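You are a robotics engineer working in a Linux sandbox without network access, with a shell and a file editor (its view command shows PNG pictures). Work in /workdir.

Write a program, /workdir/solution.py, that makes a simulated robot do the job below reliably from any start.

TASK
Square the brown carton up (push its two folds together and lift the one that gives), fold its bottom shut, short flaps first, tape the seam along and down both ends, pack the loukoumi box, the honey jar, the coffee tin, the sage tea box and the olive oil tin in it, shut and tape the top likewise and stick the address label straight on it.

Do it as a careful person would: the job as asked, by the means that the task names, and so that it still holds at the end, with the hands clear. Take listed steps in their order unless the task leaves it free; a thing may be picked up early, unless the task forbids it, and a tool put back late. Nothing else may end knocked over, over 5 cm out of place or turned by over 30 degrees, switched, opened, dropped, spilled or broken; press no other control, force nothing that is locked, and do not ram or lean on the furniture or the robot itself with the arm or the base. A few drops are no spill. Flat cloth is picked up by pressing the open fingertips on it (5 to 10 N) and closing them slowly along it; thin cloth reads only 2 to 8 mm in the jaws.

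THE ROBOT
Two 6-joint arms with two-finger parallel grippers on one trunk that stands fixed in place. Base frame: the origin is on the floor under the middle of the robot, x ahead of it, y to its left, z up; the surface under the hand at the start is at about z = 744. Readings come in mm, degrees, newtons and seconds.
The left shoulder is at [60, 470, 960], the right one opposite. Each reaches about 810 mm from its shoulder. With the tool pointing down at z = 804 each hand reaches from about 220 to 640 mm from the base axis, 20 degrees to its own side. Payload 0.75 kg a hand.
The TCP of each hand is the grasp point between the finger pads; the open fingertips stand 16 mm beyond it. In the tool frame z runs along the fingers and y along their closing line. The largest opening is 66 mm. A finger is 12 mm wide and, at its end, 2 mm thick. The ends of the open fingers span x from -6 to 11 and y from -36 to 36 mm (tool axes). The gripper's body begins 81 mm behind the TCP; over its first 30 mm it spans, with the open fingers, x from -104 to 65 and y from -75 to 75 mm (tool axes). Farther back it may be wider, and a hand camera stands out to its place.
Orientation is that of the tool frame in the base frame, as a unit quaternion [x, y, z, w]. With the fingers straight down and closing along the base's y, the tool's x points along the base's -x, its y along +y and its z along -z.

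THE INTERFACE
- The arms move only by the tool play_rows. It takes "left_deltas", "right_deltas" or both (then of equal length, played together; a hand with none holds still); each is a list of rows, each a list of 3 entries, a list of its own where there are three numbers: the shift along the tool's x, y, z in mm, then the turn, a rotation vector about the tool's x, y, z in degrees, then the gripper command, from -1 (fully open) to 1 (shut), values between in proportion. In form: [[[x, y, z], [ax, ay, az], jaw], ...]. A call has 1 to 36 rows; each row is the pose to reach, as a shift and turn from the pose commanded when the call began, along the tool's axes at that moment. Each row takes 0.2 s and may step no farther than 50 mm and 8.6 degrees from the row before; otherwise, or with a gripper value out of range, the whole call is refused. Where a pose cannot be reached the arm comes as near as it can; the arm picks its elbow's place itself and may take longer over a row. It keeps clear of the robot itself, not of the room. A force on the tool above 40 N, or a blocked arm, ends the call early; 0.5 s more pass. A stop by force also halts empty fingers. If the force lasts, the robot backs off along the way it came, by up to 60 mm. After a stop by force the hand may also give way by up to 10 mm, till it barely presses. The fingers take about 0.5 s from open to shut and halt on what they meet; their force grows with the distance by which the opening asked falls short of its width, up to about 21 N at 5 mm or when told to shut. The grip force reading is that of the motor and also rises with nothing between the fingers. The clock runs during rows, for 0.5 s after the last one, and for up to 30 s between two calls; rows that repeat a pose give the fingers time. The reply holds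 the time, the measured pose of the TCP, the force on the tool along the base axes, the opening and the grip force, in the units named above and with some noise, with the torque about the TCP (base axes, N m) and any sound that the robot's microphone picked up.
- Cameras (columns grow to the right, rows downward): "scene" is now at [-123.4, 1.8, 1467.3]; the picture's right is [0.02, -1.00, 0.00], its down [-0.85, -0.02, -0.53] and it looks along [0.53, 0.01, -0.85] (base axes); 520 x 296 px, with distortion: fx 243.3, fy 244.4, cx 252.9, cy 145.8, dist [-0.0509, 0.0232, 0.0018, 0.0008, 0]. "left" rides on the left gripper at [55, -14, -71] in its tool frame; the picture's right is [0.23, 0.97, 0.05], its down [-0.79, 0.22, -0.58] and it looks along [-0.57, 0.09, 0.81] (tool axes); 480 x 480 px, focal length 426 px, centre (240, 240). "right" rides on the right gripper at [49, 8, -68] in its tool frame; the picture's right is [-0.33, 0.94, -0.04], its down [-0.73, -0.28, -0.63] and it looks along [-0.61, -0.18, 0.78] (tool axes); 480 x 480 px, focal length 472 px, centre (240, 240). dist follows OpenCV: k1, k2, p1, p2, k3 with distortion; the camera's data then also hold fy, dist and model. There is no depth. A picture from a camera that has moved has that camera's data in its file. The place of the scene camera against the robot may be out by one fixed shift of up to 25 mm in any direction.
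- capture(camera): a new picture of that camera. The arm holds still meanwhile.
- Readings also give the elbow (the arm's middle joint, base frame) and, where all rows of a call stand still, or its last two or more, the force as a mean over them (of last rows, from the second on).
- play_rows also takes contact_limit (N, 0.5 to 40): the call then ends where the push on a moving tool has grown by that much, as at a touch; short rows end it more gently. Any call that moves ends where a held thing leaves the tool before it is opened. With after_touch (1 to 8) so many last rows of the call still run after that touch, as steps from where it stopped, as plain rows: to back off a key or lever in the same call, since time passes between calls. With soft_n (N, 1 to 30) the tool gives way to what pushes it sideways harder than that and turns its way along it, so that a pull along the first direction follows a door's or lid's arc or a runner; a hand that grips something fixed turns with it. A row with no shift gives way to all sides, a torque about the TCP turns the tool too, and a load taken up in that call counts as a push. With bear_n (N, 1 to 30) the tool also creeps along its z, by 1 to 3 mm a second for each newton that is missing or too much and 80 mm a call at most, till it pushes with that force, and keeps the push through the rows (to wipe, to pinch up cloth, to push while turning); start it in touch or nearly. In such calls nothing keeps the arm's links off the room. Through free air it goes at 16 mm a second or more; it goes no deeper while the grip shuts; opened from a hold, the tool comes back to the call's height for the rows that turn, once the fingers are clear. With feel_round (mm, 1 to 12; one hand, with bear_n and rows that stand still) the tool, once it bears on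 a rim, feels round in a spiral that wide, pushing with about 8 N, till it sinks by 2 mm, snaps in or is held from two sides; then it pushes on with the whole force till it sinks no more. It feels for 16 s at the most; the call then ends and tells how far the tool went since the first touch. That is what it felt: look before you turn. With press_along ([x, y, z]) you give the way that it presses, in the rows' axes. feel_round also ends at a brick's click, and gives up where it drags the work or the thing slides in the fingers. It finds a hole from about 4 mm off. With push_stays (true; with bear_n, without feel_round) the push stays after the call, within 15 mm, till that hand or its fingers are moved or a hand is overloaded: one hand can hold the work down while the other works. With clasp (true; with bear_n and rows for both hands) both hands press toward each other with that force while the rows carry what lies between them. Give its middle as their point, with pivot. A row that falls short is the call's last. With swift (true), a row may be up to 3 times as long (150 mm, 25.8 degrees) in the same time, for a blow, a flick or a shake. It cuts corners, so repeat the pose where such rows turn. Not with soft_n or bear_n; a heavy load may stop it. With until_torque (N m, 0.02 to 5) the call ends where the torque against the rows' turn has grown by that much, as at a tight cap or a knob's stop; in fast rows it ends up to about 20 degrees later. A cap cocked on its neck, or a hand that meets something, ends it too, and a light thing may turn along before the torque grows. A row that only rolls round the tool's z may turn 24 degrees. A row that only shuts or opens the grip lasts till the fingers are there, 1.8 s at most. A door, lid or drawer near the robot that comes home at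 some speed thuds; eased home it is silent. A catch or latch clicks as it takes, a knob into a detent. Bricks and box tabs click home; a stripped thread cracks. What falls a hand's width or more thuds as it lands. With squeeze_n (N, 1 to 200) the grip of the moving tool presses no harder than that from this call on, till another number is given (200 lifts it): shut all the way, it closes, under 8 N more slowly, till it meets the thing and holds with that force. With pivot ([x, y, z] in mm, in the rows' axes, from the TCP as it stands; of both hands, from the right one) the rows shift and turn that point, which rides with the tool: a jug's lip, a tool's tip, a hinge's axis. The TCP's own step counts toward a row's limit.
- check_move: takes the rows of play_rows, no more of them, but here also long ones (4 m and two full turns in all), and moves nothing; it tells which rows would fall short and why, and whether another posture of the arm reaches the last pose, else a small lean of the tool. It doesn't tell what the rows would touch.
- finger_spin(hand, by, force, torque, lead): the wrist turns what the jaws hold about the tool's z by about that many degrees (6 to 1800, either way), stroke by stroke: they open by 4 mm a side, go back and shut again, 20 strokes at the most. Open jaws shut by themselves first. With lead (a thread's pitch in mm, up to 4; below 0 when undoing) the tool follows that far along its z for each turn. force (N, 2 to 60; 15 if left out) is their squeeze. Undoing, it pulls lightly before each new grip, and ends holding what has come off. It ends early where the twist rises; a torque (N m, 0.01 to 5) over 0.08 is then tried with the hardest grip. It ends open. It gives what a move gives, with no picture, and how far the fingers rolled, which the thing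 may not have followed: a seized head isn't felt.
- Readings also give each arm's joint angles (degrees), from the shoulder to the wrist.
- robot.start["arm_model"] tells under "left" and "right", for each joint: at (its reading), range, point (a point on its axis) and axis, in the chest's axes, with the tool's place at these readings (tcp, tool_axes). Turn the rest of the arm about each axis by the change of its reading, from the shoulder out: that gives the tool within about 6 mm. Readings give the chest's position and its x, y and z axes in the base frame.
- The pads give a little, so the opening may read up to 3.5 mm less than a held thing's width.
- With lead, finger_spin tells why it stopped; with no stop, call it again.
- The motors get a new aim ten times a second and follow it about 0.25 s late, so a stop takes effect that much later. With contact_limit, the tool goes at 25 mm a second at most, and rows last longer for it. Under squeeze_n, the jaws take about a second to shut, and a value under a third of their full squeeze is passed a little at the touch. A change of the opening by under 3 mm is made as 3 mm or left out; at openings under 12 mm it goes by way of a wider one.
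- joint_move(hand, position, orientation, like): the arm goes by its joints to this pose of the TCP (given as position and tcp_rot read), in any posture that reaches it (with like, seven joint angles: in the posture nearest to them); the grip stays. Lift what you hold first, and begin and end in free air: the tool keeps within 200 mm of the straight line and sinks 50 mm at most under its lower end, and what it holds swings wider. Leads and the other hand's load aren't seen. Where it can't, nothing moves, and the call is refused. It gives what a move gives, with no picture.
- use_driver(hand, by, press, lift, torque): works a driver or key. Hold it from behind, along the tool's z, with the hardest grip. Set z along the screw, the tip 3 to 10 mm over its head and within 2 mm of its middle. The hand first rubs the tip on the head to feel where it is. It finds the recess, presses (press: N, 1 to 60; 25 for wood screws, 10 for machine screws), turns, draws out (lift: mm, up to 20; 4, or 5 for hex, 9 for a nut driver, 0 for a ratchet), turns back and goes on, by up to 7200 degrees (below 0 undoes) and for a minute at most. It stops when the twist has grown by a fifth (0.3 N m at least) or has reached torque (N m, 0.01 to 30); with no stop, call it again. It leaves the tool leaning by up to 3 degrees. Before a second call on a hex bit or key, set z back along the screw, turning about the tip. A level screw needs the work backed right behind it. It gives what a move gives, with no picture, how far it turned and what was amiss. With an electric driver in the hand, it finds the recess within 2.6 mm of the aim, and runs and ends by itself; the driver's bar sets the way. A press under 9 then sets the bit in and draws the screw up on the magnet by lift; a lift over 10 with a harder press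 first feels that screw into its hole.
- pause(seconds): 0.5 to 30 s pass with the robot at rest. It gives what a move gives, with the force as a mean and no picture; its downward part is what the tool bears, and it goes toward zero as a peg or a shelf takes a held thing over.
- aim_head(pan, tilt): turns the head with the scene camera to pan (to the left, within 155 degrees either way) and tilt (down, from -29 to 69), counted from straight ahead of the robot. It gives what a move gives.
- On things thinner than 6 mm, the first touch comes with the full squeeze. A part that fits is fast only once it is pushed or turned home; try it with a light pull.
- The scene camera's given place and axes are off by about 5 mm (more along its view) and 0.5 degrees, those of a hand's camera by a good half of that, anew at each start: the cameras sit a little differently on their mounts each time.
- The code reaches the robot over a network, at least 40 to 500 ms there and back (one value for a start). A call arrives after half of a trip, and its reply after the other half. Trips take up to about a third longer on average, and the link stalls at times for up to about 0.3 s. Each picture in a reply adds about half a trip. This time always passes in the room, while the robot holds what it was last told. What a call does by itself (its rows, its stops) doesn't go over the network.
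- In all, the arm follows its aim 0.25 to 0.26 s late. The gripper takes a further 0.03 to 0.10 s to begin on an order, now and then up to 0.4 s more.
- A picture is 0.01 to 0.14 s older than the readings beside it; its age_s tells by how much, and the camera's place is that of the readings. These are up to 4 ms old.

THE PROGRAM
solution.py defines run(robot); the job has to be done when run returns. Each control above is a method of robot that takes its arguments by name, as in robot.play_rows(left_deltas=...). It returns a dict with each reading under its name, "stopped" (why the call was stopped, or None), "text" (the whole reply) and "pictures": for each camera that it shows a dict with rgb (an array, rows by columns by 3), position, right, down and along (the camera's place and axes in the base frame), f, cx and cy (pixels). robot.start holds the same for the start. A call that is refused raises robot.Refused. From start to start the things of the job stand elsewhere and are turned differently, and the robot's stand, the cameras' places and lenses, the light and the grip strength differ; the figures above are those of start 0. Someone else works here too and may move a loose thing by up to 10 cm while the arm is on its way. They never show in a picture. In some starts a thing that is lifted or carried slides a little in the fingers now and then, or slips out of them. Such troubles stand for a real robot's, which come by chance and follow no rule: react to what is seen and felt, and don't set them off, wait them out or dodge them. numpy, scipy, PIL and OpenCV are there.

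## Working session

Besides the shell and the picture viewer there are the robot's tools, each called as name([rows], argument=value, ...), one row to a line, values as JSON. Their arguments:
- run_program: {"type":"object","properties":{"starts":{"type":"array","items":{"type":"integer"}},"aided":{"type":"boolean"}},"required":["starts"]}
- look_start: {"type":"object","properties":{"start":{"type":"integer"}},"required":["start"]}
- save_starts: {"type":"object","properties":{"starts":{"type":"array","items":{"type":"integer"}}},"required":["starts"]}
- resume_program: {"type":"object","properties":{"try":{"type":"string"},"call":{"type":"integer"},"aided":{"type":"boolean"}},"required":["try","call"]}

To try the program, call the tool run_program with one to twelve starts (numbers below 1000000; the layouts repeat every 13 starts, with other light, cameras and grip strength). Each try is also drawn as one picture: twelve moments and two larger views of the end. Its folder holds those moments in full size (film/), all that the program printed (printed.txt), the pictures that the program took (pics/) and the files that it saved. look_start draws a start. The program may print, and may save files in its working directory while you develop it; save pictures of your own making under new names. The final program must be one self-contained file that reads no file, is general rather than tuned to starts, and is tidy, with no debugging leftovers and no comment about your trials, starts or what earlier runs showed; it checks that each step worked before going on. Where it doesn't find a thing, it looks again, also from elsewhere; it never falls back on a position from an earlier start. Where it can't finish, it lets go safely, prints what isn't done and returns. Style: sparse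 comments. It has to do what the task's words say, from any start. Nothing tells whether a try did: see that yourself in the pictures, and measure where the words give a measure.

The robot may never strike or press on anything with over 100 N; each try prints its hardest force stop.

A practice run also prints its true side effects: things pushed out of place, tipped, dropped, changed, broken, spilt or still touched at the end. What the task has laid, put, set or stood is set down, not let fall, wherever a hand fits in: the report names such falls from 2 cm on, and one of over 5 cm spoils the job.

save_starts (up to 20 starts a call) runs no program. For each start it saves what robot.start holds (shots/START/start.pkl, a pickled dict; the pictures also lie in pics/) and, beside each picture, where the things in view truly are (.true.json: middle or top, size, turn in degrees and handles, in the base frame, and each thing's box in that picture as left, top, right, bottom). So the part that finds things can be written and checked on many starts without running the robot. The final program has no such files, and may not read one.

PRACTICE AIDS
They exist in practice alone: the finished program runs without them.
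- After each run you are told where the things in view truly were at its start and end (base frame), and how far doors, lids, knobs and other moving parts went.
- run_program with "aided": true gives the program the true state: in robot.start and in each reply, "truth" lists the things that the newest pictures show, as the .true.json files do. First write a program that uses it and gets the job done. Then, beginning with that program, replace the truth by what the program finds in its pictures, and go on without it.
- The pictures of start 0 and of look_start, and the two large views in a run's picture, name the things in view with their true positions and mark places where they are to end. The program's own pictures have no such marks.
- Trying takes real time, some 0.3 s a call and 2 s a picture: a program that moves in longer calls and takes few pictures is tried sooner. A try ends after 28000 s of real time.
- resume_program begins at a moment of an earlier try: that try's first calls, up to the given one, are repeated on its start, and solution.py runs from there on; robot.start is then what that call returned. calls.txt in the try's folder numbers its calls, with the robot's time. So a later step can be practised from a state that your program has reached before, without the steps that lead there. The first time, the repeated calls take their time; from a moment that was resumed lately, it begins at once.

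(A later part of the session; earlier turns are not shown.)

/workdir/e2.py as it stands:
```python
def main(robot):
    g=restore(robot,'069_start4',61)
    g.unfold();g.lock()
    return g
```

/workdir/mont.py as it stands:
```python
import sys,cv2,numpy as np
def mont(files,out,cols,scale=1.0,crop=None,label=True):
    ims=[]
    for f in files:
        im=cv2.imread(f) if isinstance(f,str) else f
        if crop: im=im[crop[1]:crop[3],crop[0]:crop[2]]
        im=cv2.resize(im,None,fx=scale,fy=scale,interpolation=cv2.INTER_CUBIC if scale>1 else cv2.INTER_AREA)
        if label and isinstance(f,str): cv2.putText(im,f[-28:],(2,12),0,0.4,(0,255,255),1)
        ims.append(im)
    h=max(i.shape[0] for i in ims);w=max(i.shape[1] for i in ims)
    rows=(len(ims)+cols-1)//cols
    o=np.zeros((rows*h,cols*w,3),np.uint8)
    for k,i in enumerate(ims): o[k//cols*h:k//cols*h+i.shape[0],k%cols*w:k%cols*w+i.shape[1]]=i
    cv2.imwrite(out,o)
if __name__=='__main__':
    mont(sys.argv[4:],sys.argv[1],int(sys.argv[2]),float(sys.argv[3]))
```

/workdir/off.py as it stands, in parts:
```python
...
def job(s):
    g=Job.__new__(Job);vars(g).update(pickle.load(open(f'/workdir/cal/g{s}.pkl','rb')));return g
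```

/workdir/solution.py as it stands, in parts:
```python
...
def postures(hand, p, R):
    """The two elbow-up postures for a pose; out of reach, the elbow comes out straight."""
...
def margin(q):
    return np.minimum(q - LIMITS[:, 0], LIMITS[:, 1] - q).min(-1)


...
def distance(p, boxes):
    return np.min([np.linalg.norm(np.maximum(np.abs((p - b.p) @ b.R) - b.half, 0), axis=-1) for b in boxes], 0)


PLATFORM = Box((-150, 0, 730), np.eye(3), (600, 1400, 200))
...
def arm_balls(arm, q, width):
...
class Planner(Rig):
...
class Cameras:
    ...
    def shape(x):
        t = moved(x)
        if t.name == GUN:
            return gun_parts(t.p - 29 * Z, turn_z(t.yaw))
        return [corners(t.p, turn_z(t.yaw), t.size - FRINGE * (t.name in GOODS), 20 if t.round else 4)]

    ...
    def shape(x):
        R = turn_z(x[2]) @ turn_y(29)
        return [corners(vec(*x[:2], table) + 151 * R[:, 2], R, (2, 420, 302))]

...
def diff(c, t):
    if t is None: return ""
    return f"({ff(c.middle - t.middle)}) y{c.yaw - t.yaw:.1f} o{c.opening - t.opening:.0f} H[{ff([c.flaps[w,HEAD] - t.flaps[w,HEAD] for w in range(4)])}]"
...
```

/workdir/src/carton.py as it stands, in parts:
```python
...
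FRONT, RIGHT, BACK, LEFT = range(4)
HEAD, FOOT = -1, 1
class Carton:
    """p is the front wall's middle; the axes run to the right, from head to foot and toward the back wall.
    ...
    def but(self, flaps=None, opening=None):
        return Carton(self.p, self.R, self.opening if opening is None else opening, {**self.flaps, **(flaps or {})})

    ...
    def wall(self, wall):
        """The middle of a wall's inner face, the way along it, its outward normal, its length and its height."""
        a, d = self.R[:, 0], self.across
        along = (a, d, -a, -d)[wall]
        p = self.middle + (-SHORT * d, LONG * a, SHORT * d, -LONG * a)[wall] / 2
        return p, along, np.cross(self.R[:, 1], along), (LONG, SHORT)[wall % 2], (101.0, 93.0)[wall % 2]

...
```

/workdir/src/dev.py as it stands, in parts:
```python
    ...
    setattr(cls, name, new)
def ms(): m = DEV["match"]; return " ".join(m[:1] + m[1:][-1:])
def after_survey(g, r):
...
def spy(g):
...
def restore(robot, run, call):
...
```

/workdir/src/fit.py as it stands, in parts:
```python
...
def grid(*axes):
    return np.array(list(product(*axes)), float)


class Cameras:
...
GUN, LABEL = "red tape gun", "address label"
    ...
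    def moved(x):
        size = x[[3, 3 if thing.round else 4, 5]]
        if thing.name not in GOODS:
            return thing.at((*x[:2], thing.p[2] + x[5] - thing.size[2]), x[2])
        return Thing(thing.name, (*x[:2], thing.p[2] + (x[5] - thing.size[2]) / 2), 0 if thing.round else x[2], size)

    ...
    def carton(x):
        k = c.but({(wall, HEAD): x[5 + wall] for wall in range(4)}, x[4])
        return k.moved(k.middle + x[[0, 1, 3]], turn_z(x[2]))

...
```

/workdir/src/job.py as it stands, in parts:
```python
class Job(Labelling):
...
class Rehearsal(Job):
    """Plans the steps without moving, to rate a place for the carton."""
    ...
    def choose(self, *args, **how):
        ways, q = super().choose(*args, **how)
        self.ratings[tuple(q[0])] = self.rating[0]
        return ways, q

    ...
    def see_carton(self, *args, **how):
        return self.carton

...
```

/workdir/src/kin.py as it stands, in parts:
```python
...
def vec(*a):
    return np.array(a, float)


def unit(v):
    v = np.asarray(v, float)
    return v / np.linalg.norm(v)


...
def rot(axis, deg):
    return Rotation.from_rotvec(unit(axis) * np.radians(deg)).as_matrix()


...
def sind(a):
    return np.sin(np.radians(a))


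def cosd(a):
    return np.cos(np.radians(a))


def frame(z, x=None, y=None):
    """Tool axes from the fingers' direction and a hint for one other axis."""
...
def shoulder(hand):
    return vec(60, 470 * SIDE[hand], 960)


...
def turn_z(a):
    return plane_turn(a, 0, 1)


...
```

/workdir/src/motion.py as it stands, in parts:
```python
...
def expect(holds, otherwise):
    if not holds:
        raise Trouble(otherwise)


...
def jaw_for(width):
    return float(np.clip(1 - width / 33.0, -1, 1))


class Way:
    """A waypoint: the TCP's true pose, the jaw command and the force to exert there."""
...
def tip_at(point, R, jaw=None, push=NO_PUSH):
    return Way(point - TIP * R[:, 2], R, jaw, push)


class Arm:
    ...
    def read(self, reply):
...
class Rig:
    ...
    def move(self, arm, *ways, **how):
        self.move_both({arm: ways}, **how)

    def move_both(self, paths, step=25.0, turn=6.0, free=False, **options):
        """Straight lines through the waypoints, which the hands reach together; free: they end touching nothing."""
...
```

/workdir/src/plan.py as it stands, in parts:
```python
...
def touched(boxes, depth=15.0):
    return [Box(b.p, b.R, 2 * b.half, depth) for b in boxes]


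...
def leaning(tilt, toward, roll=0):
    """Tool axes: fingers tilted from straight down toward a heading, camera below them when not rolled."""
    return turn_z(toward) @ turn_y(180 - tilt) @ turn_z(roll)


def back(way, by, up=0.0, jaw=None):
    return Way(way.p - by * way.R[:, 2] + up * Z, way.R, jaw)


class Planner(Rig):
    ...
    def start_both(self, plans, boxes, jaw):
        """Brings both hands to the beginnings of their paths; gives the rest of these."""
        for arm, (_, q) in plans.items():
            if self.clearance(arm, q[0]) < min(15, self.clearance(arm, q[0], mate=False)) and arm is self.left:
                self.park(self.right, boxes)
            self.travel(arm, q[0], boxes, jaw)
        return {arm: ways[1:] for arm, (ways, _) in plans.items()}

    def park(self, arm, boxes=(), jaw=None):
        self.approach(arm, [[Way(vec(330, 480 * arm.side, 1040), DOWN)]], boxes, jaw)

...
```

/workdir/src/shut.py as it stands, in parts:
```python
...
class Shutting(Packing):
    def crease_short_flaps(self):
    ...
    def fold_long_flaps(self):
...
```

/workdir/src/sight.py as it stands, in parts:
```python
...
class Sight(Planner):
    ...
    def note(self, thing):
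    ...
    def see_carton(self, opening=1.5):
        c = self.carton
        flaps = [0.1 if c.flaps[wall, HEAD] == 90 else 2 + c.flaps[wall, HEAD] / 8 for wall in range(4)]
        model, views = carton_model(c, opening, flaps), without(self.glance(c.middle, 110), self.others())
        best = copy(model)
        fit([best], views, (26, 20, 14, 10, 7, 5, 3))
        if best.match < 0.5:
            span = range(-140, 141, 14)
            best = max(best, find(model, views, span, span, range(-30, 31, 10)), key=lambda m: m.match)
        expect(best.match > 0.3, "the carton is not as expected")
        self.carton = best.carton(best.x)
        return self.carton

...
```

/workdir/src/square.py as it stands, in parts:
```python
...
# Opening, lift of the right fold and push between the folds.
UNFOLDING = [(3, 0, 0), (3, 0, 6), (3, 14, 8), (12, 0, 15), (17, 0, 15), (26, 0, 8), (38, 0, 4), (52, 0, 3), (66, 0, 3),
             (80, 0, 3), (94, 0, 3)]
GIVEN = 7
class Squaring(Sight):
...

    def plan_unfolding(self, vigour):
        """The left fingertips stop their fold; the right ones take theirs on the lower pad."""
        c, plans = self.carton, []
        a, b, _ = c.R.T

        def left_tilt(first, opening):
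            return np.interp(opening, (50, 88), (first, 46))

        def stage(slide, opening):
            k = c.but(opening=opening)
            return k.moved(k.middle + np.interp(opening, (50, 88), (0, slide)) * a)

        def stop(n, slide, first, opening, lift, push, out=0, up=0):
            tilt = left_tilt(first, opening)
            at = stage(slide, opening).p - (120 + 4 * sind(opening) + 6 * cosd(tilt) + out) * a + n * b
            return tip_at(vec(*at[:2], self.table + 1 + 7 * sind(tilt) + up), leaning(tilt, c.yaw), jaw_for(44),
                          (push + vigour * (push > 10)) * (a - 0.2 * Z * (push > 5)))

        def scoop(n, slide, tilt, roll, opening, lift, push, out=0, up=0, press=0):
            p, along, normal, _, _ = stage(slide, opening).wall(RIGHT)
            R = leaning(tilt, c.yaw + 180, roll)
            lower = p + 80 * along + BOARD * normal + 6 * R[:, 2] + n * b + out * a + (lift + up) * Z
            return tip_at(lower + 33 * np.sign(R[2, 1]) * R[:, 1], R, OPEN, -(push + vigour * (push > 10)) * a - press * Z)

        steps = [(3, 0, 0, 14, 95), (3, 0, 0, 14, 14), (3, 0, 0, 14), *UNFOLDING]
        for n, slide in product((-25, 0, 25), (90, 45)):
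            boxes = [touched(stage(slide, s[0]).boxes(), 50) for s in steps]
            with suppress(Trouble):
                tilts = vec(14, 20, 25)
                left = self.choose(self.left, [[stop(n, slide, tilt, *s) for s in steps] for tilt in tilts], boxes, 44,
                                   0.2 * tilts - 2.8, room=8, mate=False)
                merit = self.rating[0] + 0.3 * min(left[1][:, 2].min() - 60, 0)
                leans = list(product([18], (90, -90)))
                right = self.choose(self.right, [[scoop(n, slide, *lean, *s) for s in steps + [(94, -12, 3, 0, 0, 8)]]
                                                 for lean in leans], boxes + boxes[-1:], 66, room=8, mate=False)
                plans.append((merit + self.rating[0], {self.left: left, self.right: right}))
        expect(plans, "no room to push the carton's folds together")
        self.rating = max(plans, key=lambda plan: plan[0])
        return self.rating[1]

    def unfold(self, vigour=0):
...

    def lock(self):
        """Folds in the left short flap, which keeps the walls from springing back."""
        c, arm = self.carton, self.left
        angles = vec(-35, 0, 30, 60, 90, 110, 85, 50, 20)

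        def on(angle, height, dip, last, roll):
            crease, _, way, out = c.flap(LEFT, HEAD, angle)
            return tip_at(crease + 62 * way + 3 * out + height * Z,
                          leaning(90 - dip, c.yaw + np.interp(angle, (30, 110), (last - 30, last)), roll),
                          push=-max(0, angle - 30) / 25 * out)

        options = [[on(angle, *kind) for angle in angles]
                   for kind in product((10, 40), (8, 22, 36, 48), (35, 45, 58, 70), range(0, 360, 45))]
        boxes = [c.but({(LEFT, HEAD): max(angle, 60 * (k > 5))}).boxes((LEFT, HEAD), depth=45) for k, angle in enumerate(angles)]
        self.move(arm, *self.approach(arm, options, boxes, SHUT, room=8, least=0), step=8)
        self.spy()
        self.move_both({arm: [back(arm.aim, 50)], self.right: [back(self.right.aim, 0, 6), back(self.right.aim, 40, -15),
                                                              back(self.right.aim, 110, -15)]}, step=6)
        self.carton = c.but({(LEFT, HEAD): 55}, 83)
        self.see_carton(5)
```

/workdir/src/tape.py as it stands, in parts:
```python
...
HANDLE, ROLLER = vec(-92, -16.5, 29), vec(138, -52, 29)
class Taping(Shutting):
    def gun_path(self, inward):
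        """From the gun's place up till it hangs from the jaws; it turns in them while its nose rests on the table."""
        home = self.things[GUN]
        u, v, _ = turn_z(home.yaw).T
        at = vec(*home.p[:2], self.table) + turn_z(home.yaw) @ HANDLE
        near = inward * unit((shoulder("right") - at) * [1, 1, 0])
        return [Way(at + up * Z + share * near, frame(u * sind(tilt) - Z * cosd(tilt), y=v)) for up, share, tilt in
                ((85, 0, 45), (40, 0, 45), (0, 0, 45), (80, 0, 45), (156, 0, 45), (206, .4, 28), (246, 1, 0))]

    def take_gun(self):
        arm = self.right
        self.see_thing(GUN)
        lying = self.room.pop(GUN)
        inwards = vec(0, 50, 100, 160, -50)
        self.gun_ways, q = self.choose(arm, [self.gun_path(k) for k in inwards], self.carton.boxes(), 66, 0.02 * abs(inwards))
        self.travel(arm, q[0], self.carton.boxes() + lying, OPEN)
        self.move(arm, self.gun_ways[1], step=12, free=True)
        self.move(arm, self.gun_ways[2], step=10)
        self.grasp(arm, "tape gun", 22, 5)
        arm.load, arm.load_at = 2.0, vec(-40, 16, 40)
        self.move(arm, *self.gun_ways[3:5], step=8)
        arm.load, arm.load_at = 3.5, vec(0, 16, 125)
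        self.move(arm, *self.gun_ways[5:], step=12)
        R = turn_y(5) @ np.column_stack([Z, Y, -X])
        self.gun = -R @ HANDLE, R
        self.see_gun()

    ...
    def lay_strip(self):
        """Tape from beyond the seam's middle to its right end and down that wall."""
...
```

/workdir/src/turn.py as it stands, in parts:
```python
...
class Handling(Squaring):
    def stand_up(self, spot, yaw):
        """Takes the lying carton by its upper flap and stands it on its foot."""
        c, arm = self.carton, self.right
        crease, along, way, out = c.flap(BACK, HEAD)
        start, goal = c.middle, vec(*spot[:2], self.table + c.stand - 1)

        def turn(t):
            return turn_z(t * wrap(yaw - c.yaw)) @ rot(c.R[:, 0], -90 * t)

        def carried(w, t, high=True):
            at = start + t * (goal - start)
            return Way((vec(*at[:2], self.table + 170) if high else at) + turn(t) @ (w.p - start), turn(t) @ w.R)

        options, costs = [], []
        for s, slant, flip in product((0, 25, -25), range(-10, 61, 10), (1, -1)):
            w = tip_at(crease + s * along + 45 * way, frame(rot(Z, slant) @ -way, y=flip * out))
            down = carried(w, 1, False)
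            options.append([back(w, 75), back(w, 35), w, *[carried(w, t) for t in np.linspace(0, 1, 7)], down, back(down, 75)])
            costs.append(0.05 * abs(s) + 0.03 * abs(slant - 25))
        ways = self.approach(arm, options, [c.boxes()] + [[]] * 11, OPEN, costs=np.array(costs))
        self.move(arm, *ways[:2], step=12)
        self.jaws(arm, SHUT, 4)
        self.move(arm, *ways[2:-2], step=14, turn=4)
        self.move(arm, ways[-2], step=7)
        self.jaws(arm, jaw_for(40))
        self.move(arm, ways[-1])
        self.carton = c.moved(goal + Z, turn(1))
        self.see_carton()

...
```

```bash
cd /workdir && python3 - <<'E'
s=open('src/square.py').read()
a=s.index('    def plan_unfolding');b=s.index('    def lock')
s=s[:a]+'''    def plan_unfolding(self, vigour):
        """The fingers rest on the table so that their corners meet the folds at the height of the creases."""
        c, plans = self.carton, []
        a, b, _ = c.R.T

        def stage(slide, opening):
            k = c.but(opening=opening)
            return k.moved(k.middle + np.interp(opening, (50, 88), (0, slide)) * a)

        def stop(n, slide, opening, lift, push, out=0, up=0):
            tilt = np.interp(opening, (50, 88), (23, 46))
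            at = stage(slide, opening).p - (123 + 4 * sind(opening) + 0.7 * out) * a + n * b
            up += 9 * sind(tilt) - 1 + 2.5 * (opening > 50)
            return tip_at(vec(*at[:2], self.table + up), leaning(tilt, c.yaw), jaw_for(44), (push + vigour * (push > 10)) * a)

        def ram(n, slide, tilt, roll, opening, lift, push, out=0, up=0, press=0):
            p, along, *_ = stage(slide, opening).wall(RIGHT)
            R, gape = leaning(tilt, c.yaw + 180, roll), 8.5 / sind(tilt) - 4
            at = p + 80 * along + n * b + out * a + (lift + up - 2) * Z
            if opening < 45:
                at -= (gape / 2 + 2) * np.sign(R[2, 1]) * R[:, 1]
            return tip_at(at, R, jaw_for(gape if opening < 45 else 24), -(push + vigour * (push > 10)) * a - press * Z)

        steps = [(2, 0, 0, 9, 95), (2, 0, 0, 9, 22), (2, 0, 0, 9), *UNFOLDING]
        for n, slide in product((-25, 0, 25), (70, 35)):
            boxes = [touched(stage(slide, s[0]).boxes(), 50) for s in steps]
            with suppress(Trouble):
                left = self.choose(self.left, [[stop(n, slide, *s) for s in steps]], boxes, 44, room=8, mate=False)
                merit = self.rating[0] + 0.3 * min(left[1][:, 2].min() - 60, 0)
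                options = [[ram(n, slide, *lean, *s) for s in steps + [(94, 0, 4, 0, 0, 8)]] for lean in product((35, 29), (90, -90))]
                right = self.choose(self.right, options, boxes + boxes[-1:], 14, vec(0, 0, 2, 2), room=8, mate=False)
                plans.append((merit + self.rating[0], {self.left: left, self.right: right}))
        expect(plans, "no room to push the carton's folds together")
        return max(plans, key=lambda plan: plan[0])[1]

    def unfold(self, vigour=0):
        c, plans = self.carton, self.plan_unfolding(vigour)
        paths = self.start_both(plans, c.boxes(), jaw_for(44))
        self.move_both({arm: ways[:1] for arm, ways in paths.items()}, step=12, free=True)
        self.move_both({arm: ways[1:3] for arm, ways in paths.items()}, step=4)
        for k in range(3, 2 + GIVEN):
            self.move_both({arm: ways[k:k + 1] for arm, ways in paths.items()}, step=4)
            self.spy()
        self.move_both({arm: ways[2 + GIVEN:] for arm, ways in paths.items()}, step=6)
        fold = self.left.tip + 8 * c.R[:, 0]
        self.carton = Carton(c.p + ((fold - c.p) @ c.R[:, 0] + 120) * c.R[:, 0], c.R, 92)
        self.spy()
        self.move(self.left, back(self.left.aim, 14), back(self.left.aim, 30, 70), step=10)
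        self.see_carton(4)

'''+s[b:]
s=s.replace("[(3, 0, 0), (3, 0, 6), (3, 14, 8), (12, 0, 15)","[(2, 0, 0), (2, 0, 8), (2, 16, 8), (12, 0, 15)")
open('src/square.py','w').write(s)
E
./mk e2.py && python3 dry.py 4
```

```text
4 == 77 end 1s
```

resume_program(try="069_start4", call=61, aided=true)

```text
start 4: the program ran to its end; ended at 199 s after 29 calls; force stops 0; side effects: none; picture: runs/071_start4/film.png
truly, at the start (base frame, mm): brown carton middle [390.0, -136.0, 732.0], turned -97.0 degrees; loukoumi box middle [420.0, 97.0, 747.0], turned -3.0 degrees; brown carton inside top [346.0, -131.0, 814.0], turned -97.0 degrees; honey jar middle [545.0, 193.0, 764.0], turned -148.0 degrees; coffee tin middle [626.0, 147.0, 769.0], turned 13.0 degrees; sage tea box middle [335.0, 221.0, 766.0], turned -85.0 degrees; olive oil tin middle [404.0, 190.0, 769.0], turned 115.0 degrees; address label middle [553.0, 41.0, 806.0], turned -103.0 degrees; brown carton left bottom flap middle [308.0, -86.0, 739.0], turned to 0.0 degrees (shut 90.0, open 0.0); brown carton front bottom flap middle [299.0, -126.0, 732.0], turned to 0.0 degrees (shut 90.0, open 0.0); brown carton left wall middle [395.0, -96.0, 739.0], turned to 2.0 degrees (shut 90.0, open 0.0); label feeder middle [578.0, 36.0, 768.0], turned -103.0 degrees; brown carton back bottom flap middle [281.0, -284.0, 742.0], turned to 0.0 degrees (shut 90.0, open 0.0); brown carton left top flap middle [482.0, -107.0, 739.0], turned to 0.0 degrees (shut 90.0, open 0.0); brown carton back wall middle [372.0, -295.0, 742.0], turned to 178.0 degrees (shut 90.0, open 0.0); brown carton front top flap middle [481.0, -147.0, 732.0], turned to 0.0 degrees (shut 90.0, open 0.0)
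truly, at the end (base frame, mm): brown carton middle [446.0, -171.0, 732.0], turned -113.0 degrees; loukoumi box middle [420.0, 97.0, 747.0], turned -3.0 degrees; brown carton inside top [405.0, -153.0, 814.0], turned -113.0 degrees; honey jar middle [545.0, 193.0, 764.0], turned -148.0 degrees; coffee tin middle [626.0, 147.0, 769.0], turned 13.0 degrees; sage tea box middle [335.0, 221.0, 766.0], turned -85.0 degrees; olive oil tin middle [404.0, 190.0, 769.0], turned 115.0 degrees; address label middle [553.0, 41.0, 806.0], turned -103.0 degrees; brown carton left bottom flap middle [387.0, -87.0, 779.0], turned to 1.6 degrees (shut 90.0, open 0.0); brown carton front bottom flap middle [362.0, -135.0, 732.0], turned to 0.0 degrees (shut 90.0, open 0.0); brown carton back wall middle [393.0, -294.0, 823.0], turned to 146.9 degrees (shut 90.0, open 0.0); brown carton left wall middle [467.0, -121.0, 779.0], turned to 33.1 degrees (shut 90.0, open 0.0); brown carton back bottom flap middle [309.0, -258.0, 823.0], turned to 0.3 degrees (shut 90.0, open 0.0); brown carton right wall middle [372.0, -344.0, 776.0], turned to 33.1 degrees (shut 90.0, open 0.0); brown carton back top flap middle [477.0, -330.0, 823.0], turned to 0.1 degrees (shut 90.0, open 0.0); brown carton right bottom flap middle [292.0, -309.0, 776.0], turned to -0.0 degrees (shut 90.0, open 0.0)
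truly, parts that move: brown carton left bottom flap turns from 90 (shut) to 0 (open) degrees: 0 at the start, 0 to 1.6 on the way, 1.6 at the end; brown carton front bottom flap turns from 90 (shut) to 0 (open) degrees: 0 at the start, 0 to 0.3 on the way, 0 at the end; brown carton left wall turns from 90 (shut) to 0 (open) degrees: 2 at the start, 2 to 104.9 on the way, 33.1 at the end; brown carton back bottom flap turns from 90 (shut) to 0 (open) degrees: 0 at the start, 0 to 0.3 on the way, 0.3 at the end; brown carton left top flap turns from 90 (shut) to 0 (open) degrees: 0 at the start, 0 to 0 on the way, 0 at the end; brown carton back wall turns from 90 (shut) to 0 (open) degrees: 178 at the start, 75.1 to 178 on the way, 146.9 at the end; brown carton front top flap turns from 90 (shut) to 0 (open) degrees: 0 at the start, 0 to 0 on the way, 0 at the end; brown carton right top flap turns from 90 (shut) to 0 (open) degrees: -0 at the start, -0 to -0 on the way, 0 at the end
```

```bash
cd /workdir && ./lg | grep -v pic | sed -E 's/\] \[[^]]*\] q/] q/' | cut -c1-130
```

```text
== 61 unfold 0s
 chose l 0 of 1 score -6.1 gap 3.7 tilt 46 toward -96 [50 55 74 67 35 -99]
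62 l p [381 4 846] e [-3.1 -1 1.2] q [49 39 76 24 51 -63] F [-8 9 2] w 43.9
 chose r 0 of 4 score -1.8 gap 16.7 tilt 35 toward 84 [8 -2 132 46 50 -16]
63 r p [335 -432 843] e [0.2 0.3 -0.9] q [-16 8 137 43 54 -47] F [2 -0 3] w 43.9
64 l p [382 5 771] e [-1.8 0.3 -1.1] q [49 47 77 27 43 -67] F [2 -2 4] w 43.9
64 r p [337 -433 771] e [2.1 -0.6 0.4] q [-16 22 137 55 44 -63] F [-5 1 4] w 10.9
65 l p [389 0 750] e [5.3 1.8 0.4] q [49 50 74 27 42 -67] F [-9 11 4] w 43.9
65 r p [337 -427 750] e [1.4 -3.8 0.6] q [-15 27 137 60 41 -68] F [3 -6 2] w 10.9
66 l p [385 -4 750] e [1.3 -2.3 0.6] q [50 50 74 27 41 -67] F [-2 10 3] w 43.9
66 r p [337 -424 750] e [0.8 -1.1 0.9] q [-14 27 137 61 41 -69] F [1 -8 2] w 9.9
 spy 67 (387 -213 740) y-96 t0 o2 H[0 nan 0 0] tips -201 -24 -5 | 207 -27 -2 F -2 10 3 | 1 -8 2
68 l p [386 -3 750] e [2.3 -1.7 0.6] q [50 50 74 27 41 -68] F [-1 11 2] w 43.9
68 r p [336 -423 766] e [-0 0.1 1.4] q [-14 23 138 57 43 -65] F [4 -9 -10] w 9.9
 spy 69 (386 -212 748) y-96 t2 o3 H[0 nan 0 0] tips -202 -24 -6 | 206 -27 -2 F -1 11 2 | 4 -9 -10
70 l p [386 -3 750] e [2.3 -2.1 0.5] q [50 50 74 27 41 -68] F [4 10 -1] w 43.9
70 r p [336 -420 779] e [-0.6 0.3 2.7] q [-14 20 138 55 44 -61] F [3 -15 -6] w 9.2
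 spy 71 (386 -210 755) y-96 t0 o13 H[0 0 0 0] tips -200 -24 -20 | 205 -27 13 F 4 10 -1 | 3 -15 -6
72 l p [385 -3 750] e [1.5 -2.5 0.3] q [50 50 75 27 41 -68] F [10 3 -2] w 43.9
72 r p [336 -416 793] e [-0.5 0.6 2.9] q [-13 17 139 54 46 -58] F [4 -15 -6] w 9.2
 spy 73 (386 -208 761) y-96 t0 o18 H[0 0 0 0] tips -198 -24 -27 | 202 -27 19 F 10 3 -2 | 4 -15 -6
74 l p [385 -2 750] e [1.2 -2.5 0.3] q [50 50 75 28 41 -68] F [12 -7 -4] w 43.9
74 r p [337 -408 814] e [-1 -0.3 0.8] q [-11 13 139 51 47 -52] F [4 -10 -5] w 10.2
 spy 75 (386 -204 772) y-96 t0 o26 H[0 0 0 0] tips -194 -23 -38 | 198 -27 31 F 12 -7 -4 | 4 -10 -5
76 l p [384 -1 750] e [0 -1.4 0.3] q [49 50 76 28 41 -68] F [8 -8 -8] w 43.9
76 r p [339 -390 843] e [-0.9 0 0.8] q [-7 7 138 49 50 -43] F [-0 -4 -8] w 10.6
 spy 77 (387 -194 786) y-96 t0 o37 H[0 0 0 0] tips -186 -24 -51 | 190 -27 43 F 8 -8 -8 | 0 -4 -8
78 l p [385 -58 749] e [8.2 4 -2.1] q [49 55 74 69 34 -104] F [-8 16 5] w 43.9
78 r p [350 -322 904] e [1.9 -5.5 -3.3] q [7 -2 133 44 51 -19] F [-4 -8 3] w 22.8
 spy 79 (393 -191 820) y-98 t2 o94 H[0 0 0 0] tips -117 -24 -84 | 126 -27 73 F -8 16 5 | -4 -8 3
80 l p [382 -39 842] e [3.1 1.9 -0.5] q [47 42 81 61 39 -94] F [10 -10 -7] w 43.9
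 C 83 (453 -173 816) y-93 t0 o81 H[-2 5 0 5] 0.24/279 0.15/394 err (63 4 -50) y5.0 o-24 H[-2 5 0 5]
== 83 lock 34s
 chose l 25 of 256 score -4.4 gap 10.0 tilt 82 toward -53 [66 47 105 15 -55 -52]
84 !! thud
84 l p [358 5 834] e [0.8 0.6 0.5] q [59 42 117 9 -61 -51] F [2 -2 4] w 0.0
85 l p [345 -53 829] e [0.7 -2.5 3.4] q [65 47 105 17 -56 -56] F [3 -8 -8] w 0.0
 spy 86 (425 -228 780) y-113 t0 o33 H[0 0 0 2] tips -122 -128 46 | 101 -42 111 F 3 -8 -8 | -3 0 2
87 l p [316 -12 836] e [2 -0.6 3.2] q [67 42 118 17 -63 -54] F [3 -7 -9] w 0.0
87 r p [340 -380 982] e [-1.3 -0.1 -0.7] q [-5 -13 127 36 71 -16] F [2 2 -7] w 23.8
90 TROUBLE see_carton the carton is not as expected
 C 90 (453 -171 816) y-93 t0 o83 H[-2 5 0 55] 0.10/405 0.10/366 err (29 57 36) y19.5 o50 H[-2 5 0 53]
90 TROUBLE lock the carton is not as expected
FAIL run > main > new > lock > new > see_carton > expect <run_path>.Trouble: the carton is not as expected
```

```bash
cd /workdir && python3 - <<'E'
s=open('src/square.py').read()
s=s.replace('''            tilt = np.interp(opening, (50, 88), (23, 46))
            at = stage(slide, opening).p - (123 + 4 * sind(opening) + 0.7 * out) * a + n * b
            up += 9 * sind(tilt) - 1 + 2.5 * (opening > 50)
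''','''            tilt, climb = np.interp(opening, (50, 88), (23, 46)), np.interp(opening, (45, 85), (0, 22))
            at = stage(slide, opening).p - (123 + 4 * sind(opening) - climb * cosd(opening) + 0.7 * out) * a + n * b
            up += 9 * sind(tilt) - 1 + climb
''')
s=s.replace("(80, 0, 3), (94, 0, 3)]","(80, 0, 3), (90, 0, 2)]").replace("[(94, 0, 4, 0, 0, 8)]","[(90, 0, 1, 0, 0, 7)]").replace("c.R, 92)","c.R, 90)")
s=s.replace("self.move(self.left, back(self.left.aim, 14), back(self.left.aim, 30, 70), step=10)","self.move(self.left, back(self.left.aim, 40, -25), back(self.left.aim, 45, 50), step=8)\n        self.spy()")
s=s.replace('''        for k in range(3, 2 + GIVEN):
            self.move_both({arm: ways[k:k + 1] for arm, ways in paths.items()}, step=4)
            self.spy()
''','''        self.move_both({arm: ways[3:2 + GIVEN] for arm, ways in paths.items()}, step=4)
        try:
            self.carton = c.but(opening=UNFOLDING[GIVEN - 1][0])
            expect(self.see_carton(4).opening > 25, "the carton's folds do not give")
        except Trouble:
            self.carton = c
            self.move_both({arm: [Way(w.p, w.R, push=0.4 * w.push) for w in ways[GIVEN::-1]] for arm, ways in paths.items()}, step=6)
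            raise
''')
open('src/square.py','w').write(s)
s=open('src/sight.py').read()
s=s.replace("if best.match < 0.5:","if best.match < 0.6:").replace('best.match > 0.3, "the carton is not as','best.match > 0.45, "the carton is not as')
open('src/sight.py','w').write(s)
s=open('src/dev.py').read()
s=s.replace('" ".join(m[:1] + m[1:][-1:])','" ".join(m[:1] + sorted(m[1:])[-1:])')
open('src/dev.py','w').write(s)
E
cat > e2.py <<'E'
def main(robot):
    g=restore(robot,'069_start4',61)
    g.unfold();g.lock();g.park(g.left,g.carton.boxes());g.stand_up(vec(400,-170,0),-92)
    g.crease_short_flaps();g.fold_long_flaps();g.lay_strip()
    return g
E
./mk e2.py && python3 dry.py 4
```

```text
4 FAIL run > main > new > stand_up > approach > dev_choose > choose sol.Trouble: no room for the right hand (-9 mm)
```

resume_program(try="069_start4", call=61, aided=true)

```text
start 4: the program ran to its end; ended at 176 s after 15 calls; force stops 0; side effects: gift carton is still touched; gift carton back is still touched; gift carton left is still touched; picture: runs/072_start4/film.png
truly, at the start (base frame, mm): brown carton middle [390.0, -136.0, 732.0], turned -97.0 degrees; loukoumi box middle [420.0, 97.0, 747.0], turned -3.0 degrees; brown carton inside top [346.0, -131.0, 814.0], turned -97.0 degrees; honey jar middle [545.0, 193.0, 764.0], turned -148.0 degrees; coffee tin middle [626.0, 147.0, 769.0], turned 13.0 degrees; sage tea box middle [335.0, 221.0, 766.0], turned -85.0 degrees; olive oil tin middle [404.0, 190.0, 769.0], turned 115.0 degrees; address label middle [553.0, 41.0, 806.0], turned -103.0 degrees; brown carton left bottom flap middle [308.0, -86.0, 739.0], turned to 0.0 degrees (shut 90.0, open 0.0); brown carton front bottom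 flap middle [299.0, -126.0, 732.0], turned to 0.0 degrees (shut 90.0, open 0.0); brown carton left wall middle [395.0, -96.0, 739.0], turned to 2.0 degrees (shut 90.0, open 0.0); label feeder middle [578.0, 36.0, 768.0], turned -103.0 degrees; brown carton back bottom flap middle [281.0, -284.0, 742.0], turned to 0.0 degrees (shut 90.0, open 0.0); brown carton left top flap middle [482.0, -107.0, 739.0], turned to 0.0 degrees (shut 90.0, open 0.0); brown carton back wall middle [372.0, -295.0, 742.0], turned to 178.0 degrees (shut 90.0, open 0.0); brown carton front top flap middle [481.0, -147.0, 732.0], turned to 0.0 degrees (shut 90.0, open 0.0)
truly, at the end (base frame, mm): brown carton middle [387.0, -156.0, 792.0], turned -98.0 degrees; loukoumi box middle [420.0, 97.0, 747.0], turned -3.0 degrees; honey jar middle [545.0, 193.0, 764.0], turned -148.0 degrees; coffee tin middle [626.0, 147.0, 769.0], turned 13.0 degrees; sage tea box middle [335.0, 221.0, 766.0], turned -85.0 degrees; olive oil tin middle [404.0, 190.0, 769.0], turned 115.0 degrees; address label middle [553.0, 41.0, 806.0], turned -103.0 degrees; brown carton left wall middle [400.0, -70.0, 919.0], turned to 96.5 degrees (shut 90.0, open 0.0); brown carton right wall middle [371.0, -291.0, 821.0], turned to 96.5 degrees (shut 90.0, open 0.0); brown carton left bottom flap middle [314.0, -59.0, 921.0], turned to 0.0 degrees (shut 90.0, open 0.0); brown carton right bottom flap middle [284.0, -281.0, 823.0], turned to -0.0 degrees (shut 90.0, open 0.0); brown carton left top flap middle [487.0, -80.0, 917.0], turned to 0.0 degrees (shut 90.0, open 0.0); brown carton back wall middle [385.0, -205.0, 948.0], turned to 83.5 degrees (shut 90.0, open 0.0); brown carton right top flap middle [458.0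, -302.0, 819.0], turned to -0.0 degrees (shut 90.0, open 0.0); brown carton back bottom flap middle [294.0, -194.0, 951.0], turned to 0.0 degrees (shut 90.0, open 0.0); brown carton front bottom flap middle [296.0, -145.0, 794.0], turned to 0.2 degrees (shut 90.0, open 0.0)
truly, parts that move: brown carton left bottom flap turns from 90 (shut) to 0 (open) degrees: 0 at the start, 0 to 0 on the way, 0 at the end; brown carton front bottom flap turns from 90 (shut) to 0 (open) degrees: 0 at the start, 0 to 0.2 on the way, 0.2 at the end; brown carton left wall turns from 90 (shut) to 0 (open) degrees: 2 at the start, 2 to 97.9 on the way, 96.5 at the end; brown carton back bottom flap turns from 90 (shut) to 0 (open) degrees: 0 at the start, 0 to 0 on the way, 0 at the end; brown carton left top flap turns from 90 (shut) to 0 (open) degrees: 0 at the start, 0 to 0 on the way, 0 at the end; brown carton back wall turns from 90 (shut) to 0 (open) degrees: 178 at the start, 82.1 to 178 on the way, 83.5 at the end; brown carton front top flap turns from 90 (shut) to 0 (open) degrees: 0 at the start, 0 to 0.4 on the way, 0.4 at the end; brown carton right top flap turns from 90 (shut) to 0 (open) degrees: -0 at the start, -0 to -0 on the way, -0 at the end
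```

```bash
cd /workdir && ./lc
```

```text
== 61 unfold 0s
 C 69 (388 -196 786) y-96 t0 o38 H[1 -2 0 -2] 0.86/227 err (1 -2 0) y-0.2 o1 H[1 -2 0 -2]
 spy 71 (388 -195 831) y-97 t6 o98 H[0 0 0 0] tips -111 -23 -85 | 121 -27 74 F 1 1 2 | -1 -2 1
 spy 73 (390 -177 873) y-97 t24 o96 H[0 0 0 0] tips -111 -23 -84 | 125 -26 78 F 8 -8 -8 | 0 -2 1
76 TROUBLE see_carton the carton is not as expected
 C 76 (386 -205 817) y-96 t0 o90 H[0 0 0 0] 0.23/290 0.39/326 err (-5 -28 -56) y0.7 o-6 H[0 0 0 0]
76 TROUBLE unfold the carton is not as expected
FAIL run > main > new > unfold > new > see_carton > expect <run_path>.Trouble: the carton is not as expected
```

```bash
cd /workdir && python3 sheet.py 72 lrs 67 76 4 0.7
```

```text
8
```

View /workdir/v/a.png

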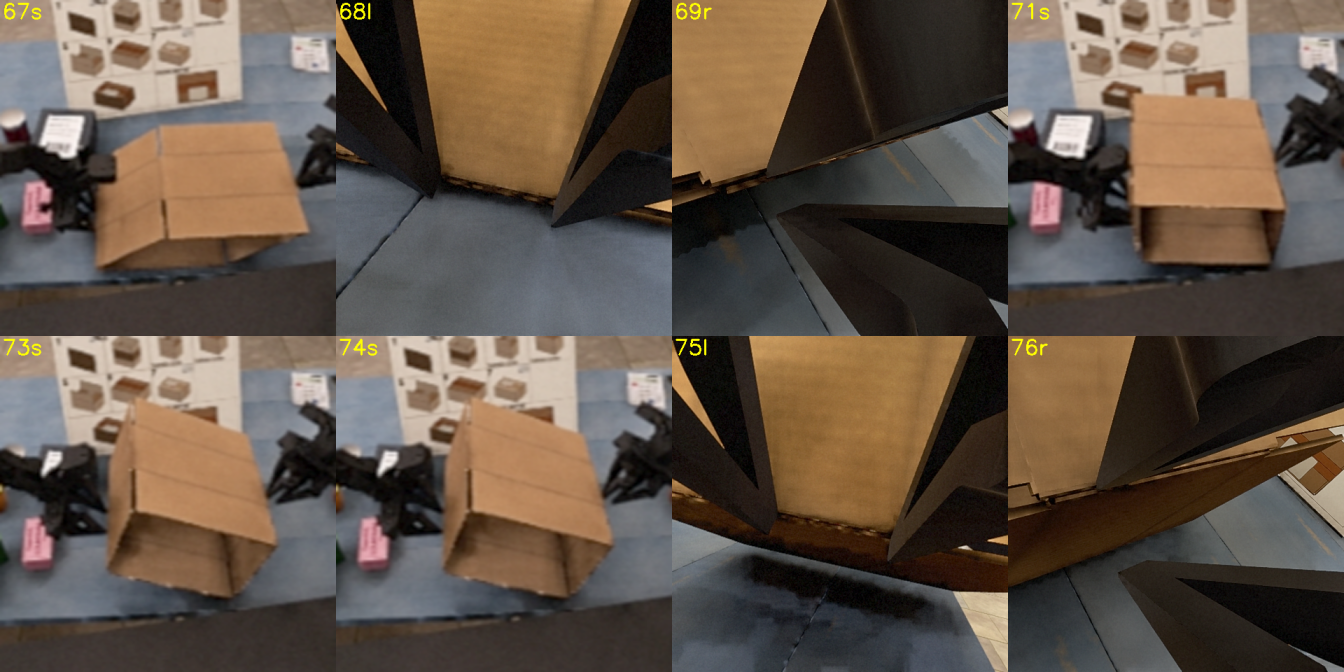

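```bash
cd /workdir && python3 - <<'E'
s=open('src/square.py').read()
s=s.replace('''            tilt, climb = np.interp(opening, (50, 88), (23, 46)), np.interp(opening, (45, 85), (0, 22))
            at = stage(slide, opening).p - (123 + 4 * sind(opening) - climb * cosd(opening) + 0.7 * out) * a + n * b
            up += 9 * sind(tilt) - 1 + climb
''','''            tilt = np.interp(opening, (50, 88), (23, 46))
            at = stage(slide, opening).p - (123 + 0.7 * out) * a + n * b
            up += 9 * sind(tilt) - 1 + 3 * (opening > 50)
''')
s=s.replace("[(90, 0, 1, 0, 0, 7)]","[(92, 0, 2, 0, 0, 9)]").replace("c.R, 90)","c.R, 95)")
s=s.replace('''        self.move(self.left, back(self.left.aim, 40, -25), back(self.left.aim, 45, 50), step=8)
''','''        left, right, a = self.left.aim, self.right.aim, c.R[:, 0]
        self.move_both({self.left: [Way(left.p - out * a + up * Z, left.R) for out, up in ((10, 0), (32, 2), (45, 70))],
                        self.right: [Way(right.p - 12 * a, right.R, push=right.push)]}, step=6)
''').replace("self.left.tip + 8 * c.R","self.left.tip + 3 * c.R")
open('src/square.py','w').write(s)
E
cat > t3.py <<'E'
from off import *
import time
g=job(4);g.room={};g.note(g.things[GUN]);T={}
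def standing(x,y,yaw,foot=0):
    c=Carton((0,0,0),rot(turn_z(yaw)[:,0],-90)@turn_z(yaw),86).but({(w,FOOT):foot for w in range(4)});return c.moved(vec(x,y,g.table+c.stand))
def rate(c,k,f):
    r=Rehearsal(g,c);t=time.time()
    try: f(r);o='%2.0f'%-r.merit
    except Trouble as e: o='--'
    T[k]=max(T.get(k,0),round(time.time()-t,1));return o
if __name__=='__main__':
 for yaw in map(int,sys.argv[1:]):
  print('yaw',yaw,' y=',list(range(-100,-261,-50)),'up crease fold tape over')
  for x in range(490,299,-45):
    o=''
    for y in range(-100,-261,-50):
        c=standing(x,y,yaw);lie=Carton((390,-200,g.table+4),turn_z(-96),83)
        o+=' | '+' '.join([rate(lie,'up',lambda r:r.stand_up(c.middle,yaw)),rate(c,'cr',Job.crease_short_flaps),rate(c.but({(1,HEAD):54,(3,HEAD):54}),'fo',Job.fold_long_flaps),
          rate(c.but({(w,HEAD):86 if w%2 else 52 for w in range(4)}),'ta',Job.lay_strip),rate(c.but({(w,HEAD):90 for w in range(4)}),'ov',Job.lay_over)])
    print(x,o)
 print(T)
E
export OMP_NUM_THREADS=1 OPENBLAS_NUM_THREADS=1; python3 t3.py -82 > /tmp/a.txt & python3 t3.py -96 > /tmp/b.txt; wait; cat /tmp/a.txt /tmp/b.txt
```

```text
yaw -82  y= [-100, -150, -200, -250] up crease fold tape over
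490  | -- 10 22 --  6 | -- 15 20 --  6 | -- 23 25 --  6 | -- -- -- --  9
445  | --  7 18 --  6 | -- 13 16 --  6 | -- 19 17 --  6 | -- 27 28 --  6
400  | --  7 15 --  7 | --  7 14 --  6 | -- 13 15 --  6 | -- 22 16 --  6
355  | --  7 15 --  7 | --  7 14 --  6 | -- 10 14 --  6 | -- 17 14 --  6
310  | --  7 16 --  7 | --  7 15 --  6 | --  7 14 --  6 | -- 14 14 --  6
{'up': 0, 'cr': 0.5, 'fo': 0.4, 'ta': 0, 'ov': 0.2}
yaw -96  y= [-100, -150, -200, -250] up crease fold tape over
490  | -- 15 21 --  8 | -- 21 23 -- -- | -- 24 -- -- -- | -- -- -- -- --
445  | --  9 17 --  7 | -- 15 18 --  7 | -- 22 22 -- 10 | -- 29 -- -- --
400  | --  7 16 --  7 | -- 11 17 --  7 | -- 17 17 --  7 | -- 24 26 --  9
355  | --  7 18 --  7 | --  7 16 --  7 | -- 14 16 --  7 | -- 21 19 --  6
310  | --  7 20 --  9 | --  7 18 --  9 | -- 10 19 --  7 | -- 16 19 --  6
{'up': 0, 'cr': 0.5, 'fo': 0.4, 'ta': 0, 'ov': 0.2}
```

```bash
cd /workdir && cat >> off.py <<'E'
def why(g):
    """explain failures of choose"""
    old=Planner.choose
    def new(s,arm,options,boxes=(),width=None,*a,**k):
        try: return old(s,arm,options,boxes,width,*a,**k)
        except Trouble as e:
            p,R=np.array([[w.p for w in o] for o in options]),np.array([[w.R for w in o] for o in options]);q=postures(arm.name,p-arm.trim[6:9],R);q=q.reshape(-1,*q.shape[2:])
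            m=margin(q-arm.trim[:6]).min(-1);ok=(m>2.5)&(np.abs(q[...,4]).min(-1)>8)&(np.abs(np.diff(q,axis=1)).max((1,2),initial=0)<75)
            if not ok.any(): print(sys._getframe(2).f_code.co_name,'limits',q[m.argmax()].round());raise
            best=None
            for qq in q[ok][:60]:
                worst=[]
                for i,x in enumerate(qq):
                    c,r,l=arm_balls(arm,x,arm.width if width is None else width)
                    bs=boxes[i] if len(boxes) and isinstance(boxes[0],list) else boxes
                    for n,b in [('platform',PLATFORM)]+[(n,b) for n,v in s.room.items() for b in v]+list(enumerate(bs)):
                        d=np.where(l>b.touch,distance(c,[b])-r,999);worst.append((round(d.min()),i,str(n),int(d.argmin())))
                    d=np.where(l>30,c[:,2]-r-s.table,999);worst.append((round(d.min()),i,'table',int(d.argmin())))
                best=max(best or min(worst),min(worst))
            print(sys._getframe(2).f_code.co_name,e,ok.sum(),'gap,step,what,ball',best);raise
    Planner.choose=new
E
cat > t2.py <<'E'
from t3 import *
why(g);c=standing(400,-150,-90);lie=Carton((390,-200,g.table+4),turn_z(-96),83)
rate(lie,'up',lambda r:r.stand_up(c.middle,-90));rate(c.but({(w,HEAD):86 if w%2 else 52 for w in range(4)}),'ta',Job.lay_strip)
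E
python3 t2.py; grep -n "stand_up" -r runs/0[3-6]*/solution.py | grep -v "def stand" | tail -3 | cut -c1-200
```

```text
approach no room for the right hand (-8 mm) 10 gap,step,what,ball (-8, 0, 'platform', 37)
take_gun limits [[ -57.    6.  147.   82.   42. -140.]
 [ -57.   17.  147.   95.   41. -158.]
 [ -57.   27.  146.  105.   43. -171.]
 [ -57.    7.  147.   84.   41. -142.]
 [ -57.   -9.  143.   64.   47. -115.]
 [ -47.  -16.  130.   30.   54.  -73.]
 [ -32.   -9.  110.    0.   78.  -43.]]
runs/058_start0/solution.py:1092:    g.lay_over();g.park(L,g.carton.boxes());g.stand_up((430,-260),-88)
runs/069_start4/solution.py:2063:for k, f in dict(survey=after_survey, drag=None, unfold=None, lock=None, stand_up=None, lay_over=None, slide=None, pack=inside, bring_near=None, make_room=inside, crea
runs/069_start5/solution.py:2063:for k, f in dict(survey=after_survey, drag=None, unfold=None, lock=None, stand_up=None, lay_over=None, slide=None, pack=inside, bring_near=None, make_room=inside, crea
```

```bash
cd /workdir && python3 - <<'E'
s=open('src/tape.py').read()
s=s.replace("def gun_path(self, inward):","def gun_path(self, inward, first):").replace("((85, 0, 45), (40, 0, 45), (0, 0, 45), (80, 0, 45), (156","((85, 0, first), (40, 0, first), (0, 0, first), (80, 0, (first + 45) / 2), (156")
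s=s.replace('''        inwards = vec(0, 50, 100, 160, -50)
        self.gun_ways, q = self.choose(arm, [self.gun_path(k) for k in inwards], self.carton.boxes(), 66, 0.02 * abs(inwards))
''','''        kinds = grid((0, 50, 100, 160, -50), (45, 35, 25, 12, 0))
        self.gun_ways, q = self.choose(arm, [self.gun_path(*kind) for kind in kinds], self.carton.boxes(), 66,
                                       np.abs(kinds - [0, 45]) @ [0.02, 0.05])
''')
open('src/tape.py','w').write(s)
s=open('src/turn.py').read()
s=s.replace("[back(w, 75), back(w, 35), w,","[back(w, 60, 18), back(w, 20, 15), w,")
open('src/turn.py','w').write(s)
E
cat > t2.py <<'E'
from t3 import *
why(g)
for s in range(13):
    g=job(s);t=g.things[GUN];c=standing(400,-150,-90);c=c.moved(vec(400,-150,g.table+131.5)).but({(w,HEAD):86 if w%2 else 52 for w in range(4)})
    r=Rehearsal(g,c);o=[]
    try:
        r.take_gun();o+=[round(r.merit),round(np.degrees(np.arccos(-r.gun_ways[0].R[2,2]))),r.right.aim_q.round()];r=Rehearsal(g,c);r.lay_strip();o.append(round(r.merit))
    except Trouble as e:
        import traceback;o.append([f.name for f in traceback.extract_tb(e.__traceback__)][1:])
    print(s,t.p.round(),round(t.yaw),*o)
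E
python3 t2.py
```

```text
0 [ 620. -588.  775.] 40 -3 45 [-21.  26.  61.   0.  93. -61.] -4
1 [ 481. -536.  762.] -32 -5 0 [ -5.  -3. 105.   0.  79.  27.] -6
2 [ 643. -547.  777.] 17 -4 25 [-13.  34.  48.   0.  98. -30.] -5
3 [ 421. -564.  770.] 40 -3 45 [-29.  -3. 101.   0.  81. -69.] -4
4 [ 408. -598.  762.] 11 -4 35 [-32.  -9. 110.   0.  78. -43.] -5
5 [ 531. -577.  765.] 9 -4 45 [-20.  10.  87.   0.  84. -28.] -5
6 [ 416. -582.  762.] 5 -5 0 [-27. -10. 112.   0.  78. -32.] -6
7 [ 360. -615.  774.] 29 -3 45 [-42.  -9. 109.   0.  80. -71.] -4
8 [ 355. -630.  760.] 8 -5 0 [-42. -14. 115.   0.  78. -51.] -6
9 [ 436. -572.  762.] 54 -3 45 [-29.   5.  95.   0.  80. -83.] -4
take_gun limits [[ -7.  12. 121.  -4.  23.   6.]
 [ -7.  18. 122.  -5.  14.   8.]
 [ -7.  25. 123. -10.   8.  13.]
 [ -6.  11. 128. -19.   6.  22.]
 [ -6.  -1. 131. -26.   6.  29.]
 [ -6.  -2. 112.  -2.  41.   5.]
 [ -7.  13.  81.   0.  86.   3.]]
10 [ 577. -520.  773.] -10 ['take_gun', 'choose', 'new', 'choose']
11 [ 615. -471.  771.] -10 -8 25 [-0. 20. 71.  0. 88.  9.] -9
12 [ 583. -538.  763.] 53 -2 45 [-18.  31.  54.   0.  95. -71.] -3
```

```bash
cd /workdir && python3 - <<'E'
s=open('src/tape.py').read()
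a=s.index('    def gun_path');b=s.index('    def take_gun')
s=s[:a]+'''    def gun_path(self, inward, first, swing):
        """From the gun's place up till it hangs from the jaws; it turns in them while its nose rests on the table."""
        home = self.things[GUN]
        nose = vec(*home.p[:2], self.table) + turn_z(home.yaw) @ (HANDLE + 200 * X)
        near = inward * unit((shoulder("right") - home.p) * [1, 1, 0])
        steps = ((85, 0, first, 0), (40, 0, first, 0), (0, 0, first, 0), (80, 0, (first + 45) / 2, swing / 2),
                 (156, 0, 45, swing), (206, .4, 28, swing), (246, 1, 0, swing))
        return [Way(nose - 200 * turn_z(home.yaw + turn)[:, 0] + up * Z + share * near, leaning(tilt, home.yaw + turn))
                for up, share, tilt, turn in steps]

'''+s[b:]
s=s.replace("(45, 35, 25, 12, 0))","(45, 35, 25, 12, 0), (0, 20, -20))").replace("[0, 45]) @ [0.02, 0.05]","[0, 45, 0]) @ [0.02, 0.05, 0.15]")
open('src/tape.py','w').write(s)
E
python3 t2.py | awk '{print $1,$NF}' | tr '\n' ';'; python3 - <<'E'
from off import *
u=turn_z(20);print(np.abs(frame(u[:,0]*sind(45)-Z*cosd(45),y=u[:,1])-leaning(45,20)).max())
E
./mk e2.py && python3 dry.py 4
```

```text
0 -4;1 -6;2 -5;3 -4;4 -5;5 -5;6 -6;7 -4;8 -6;9 -4;10 -9;11 -8;12 -3;1.1102230246251565e-16
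4 == 121 end 3s
```

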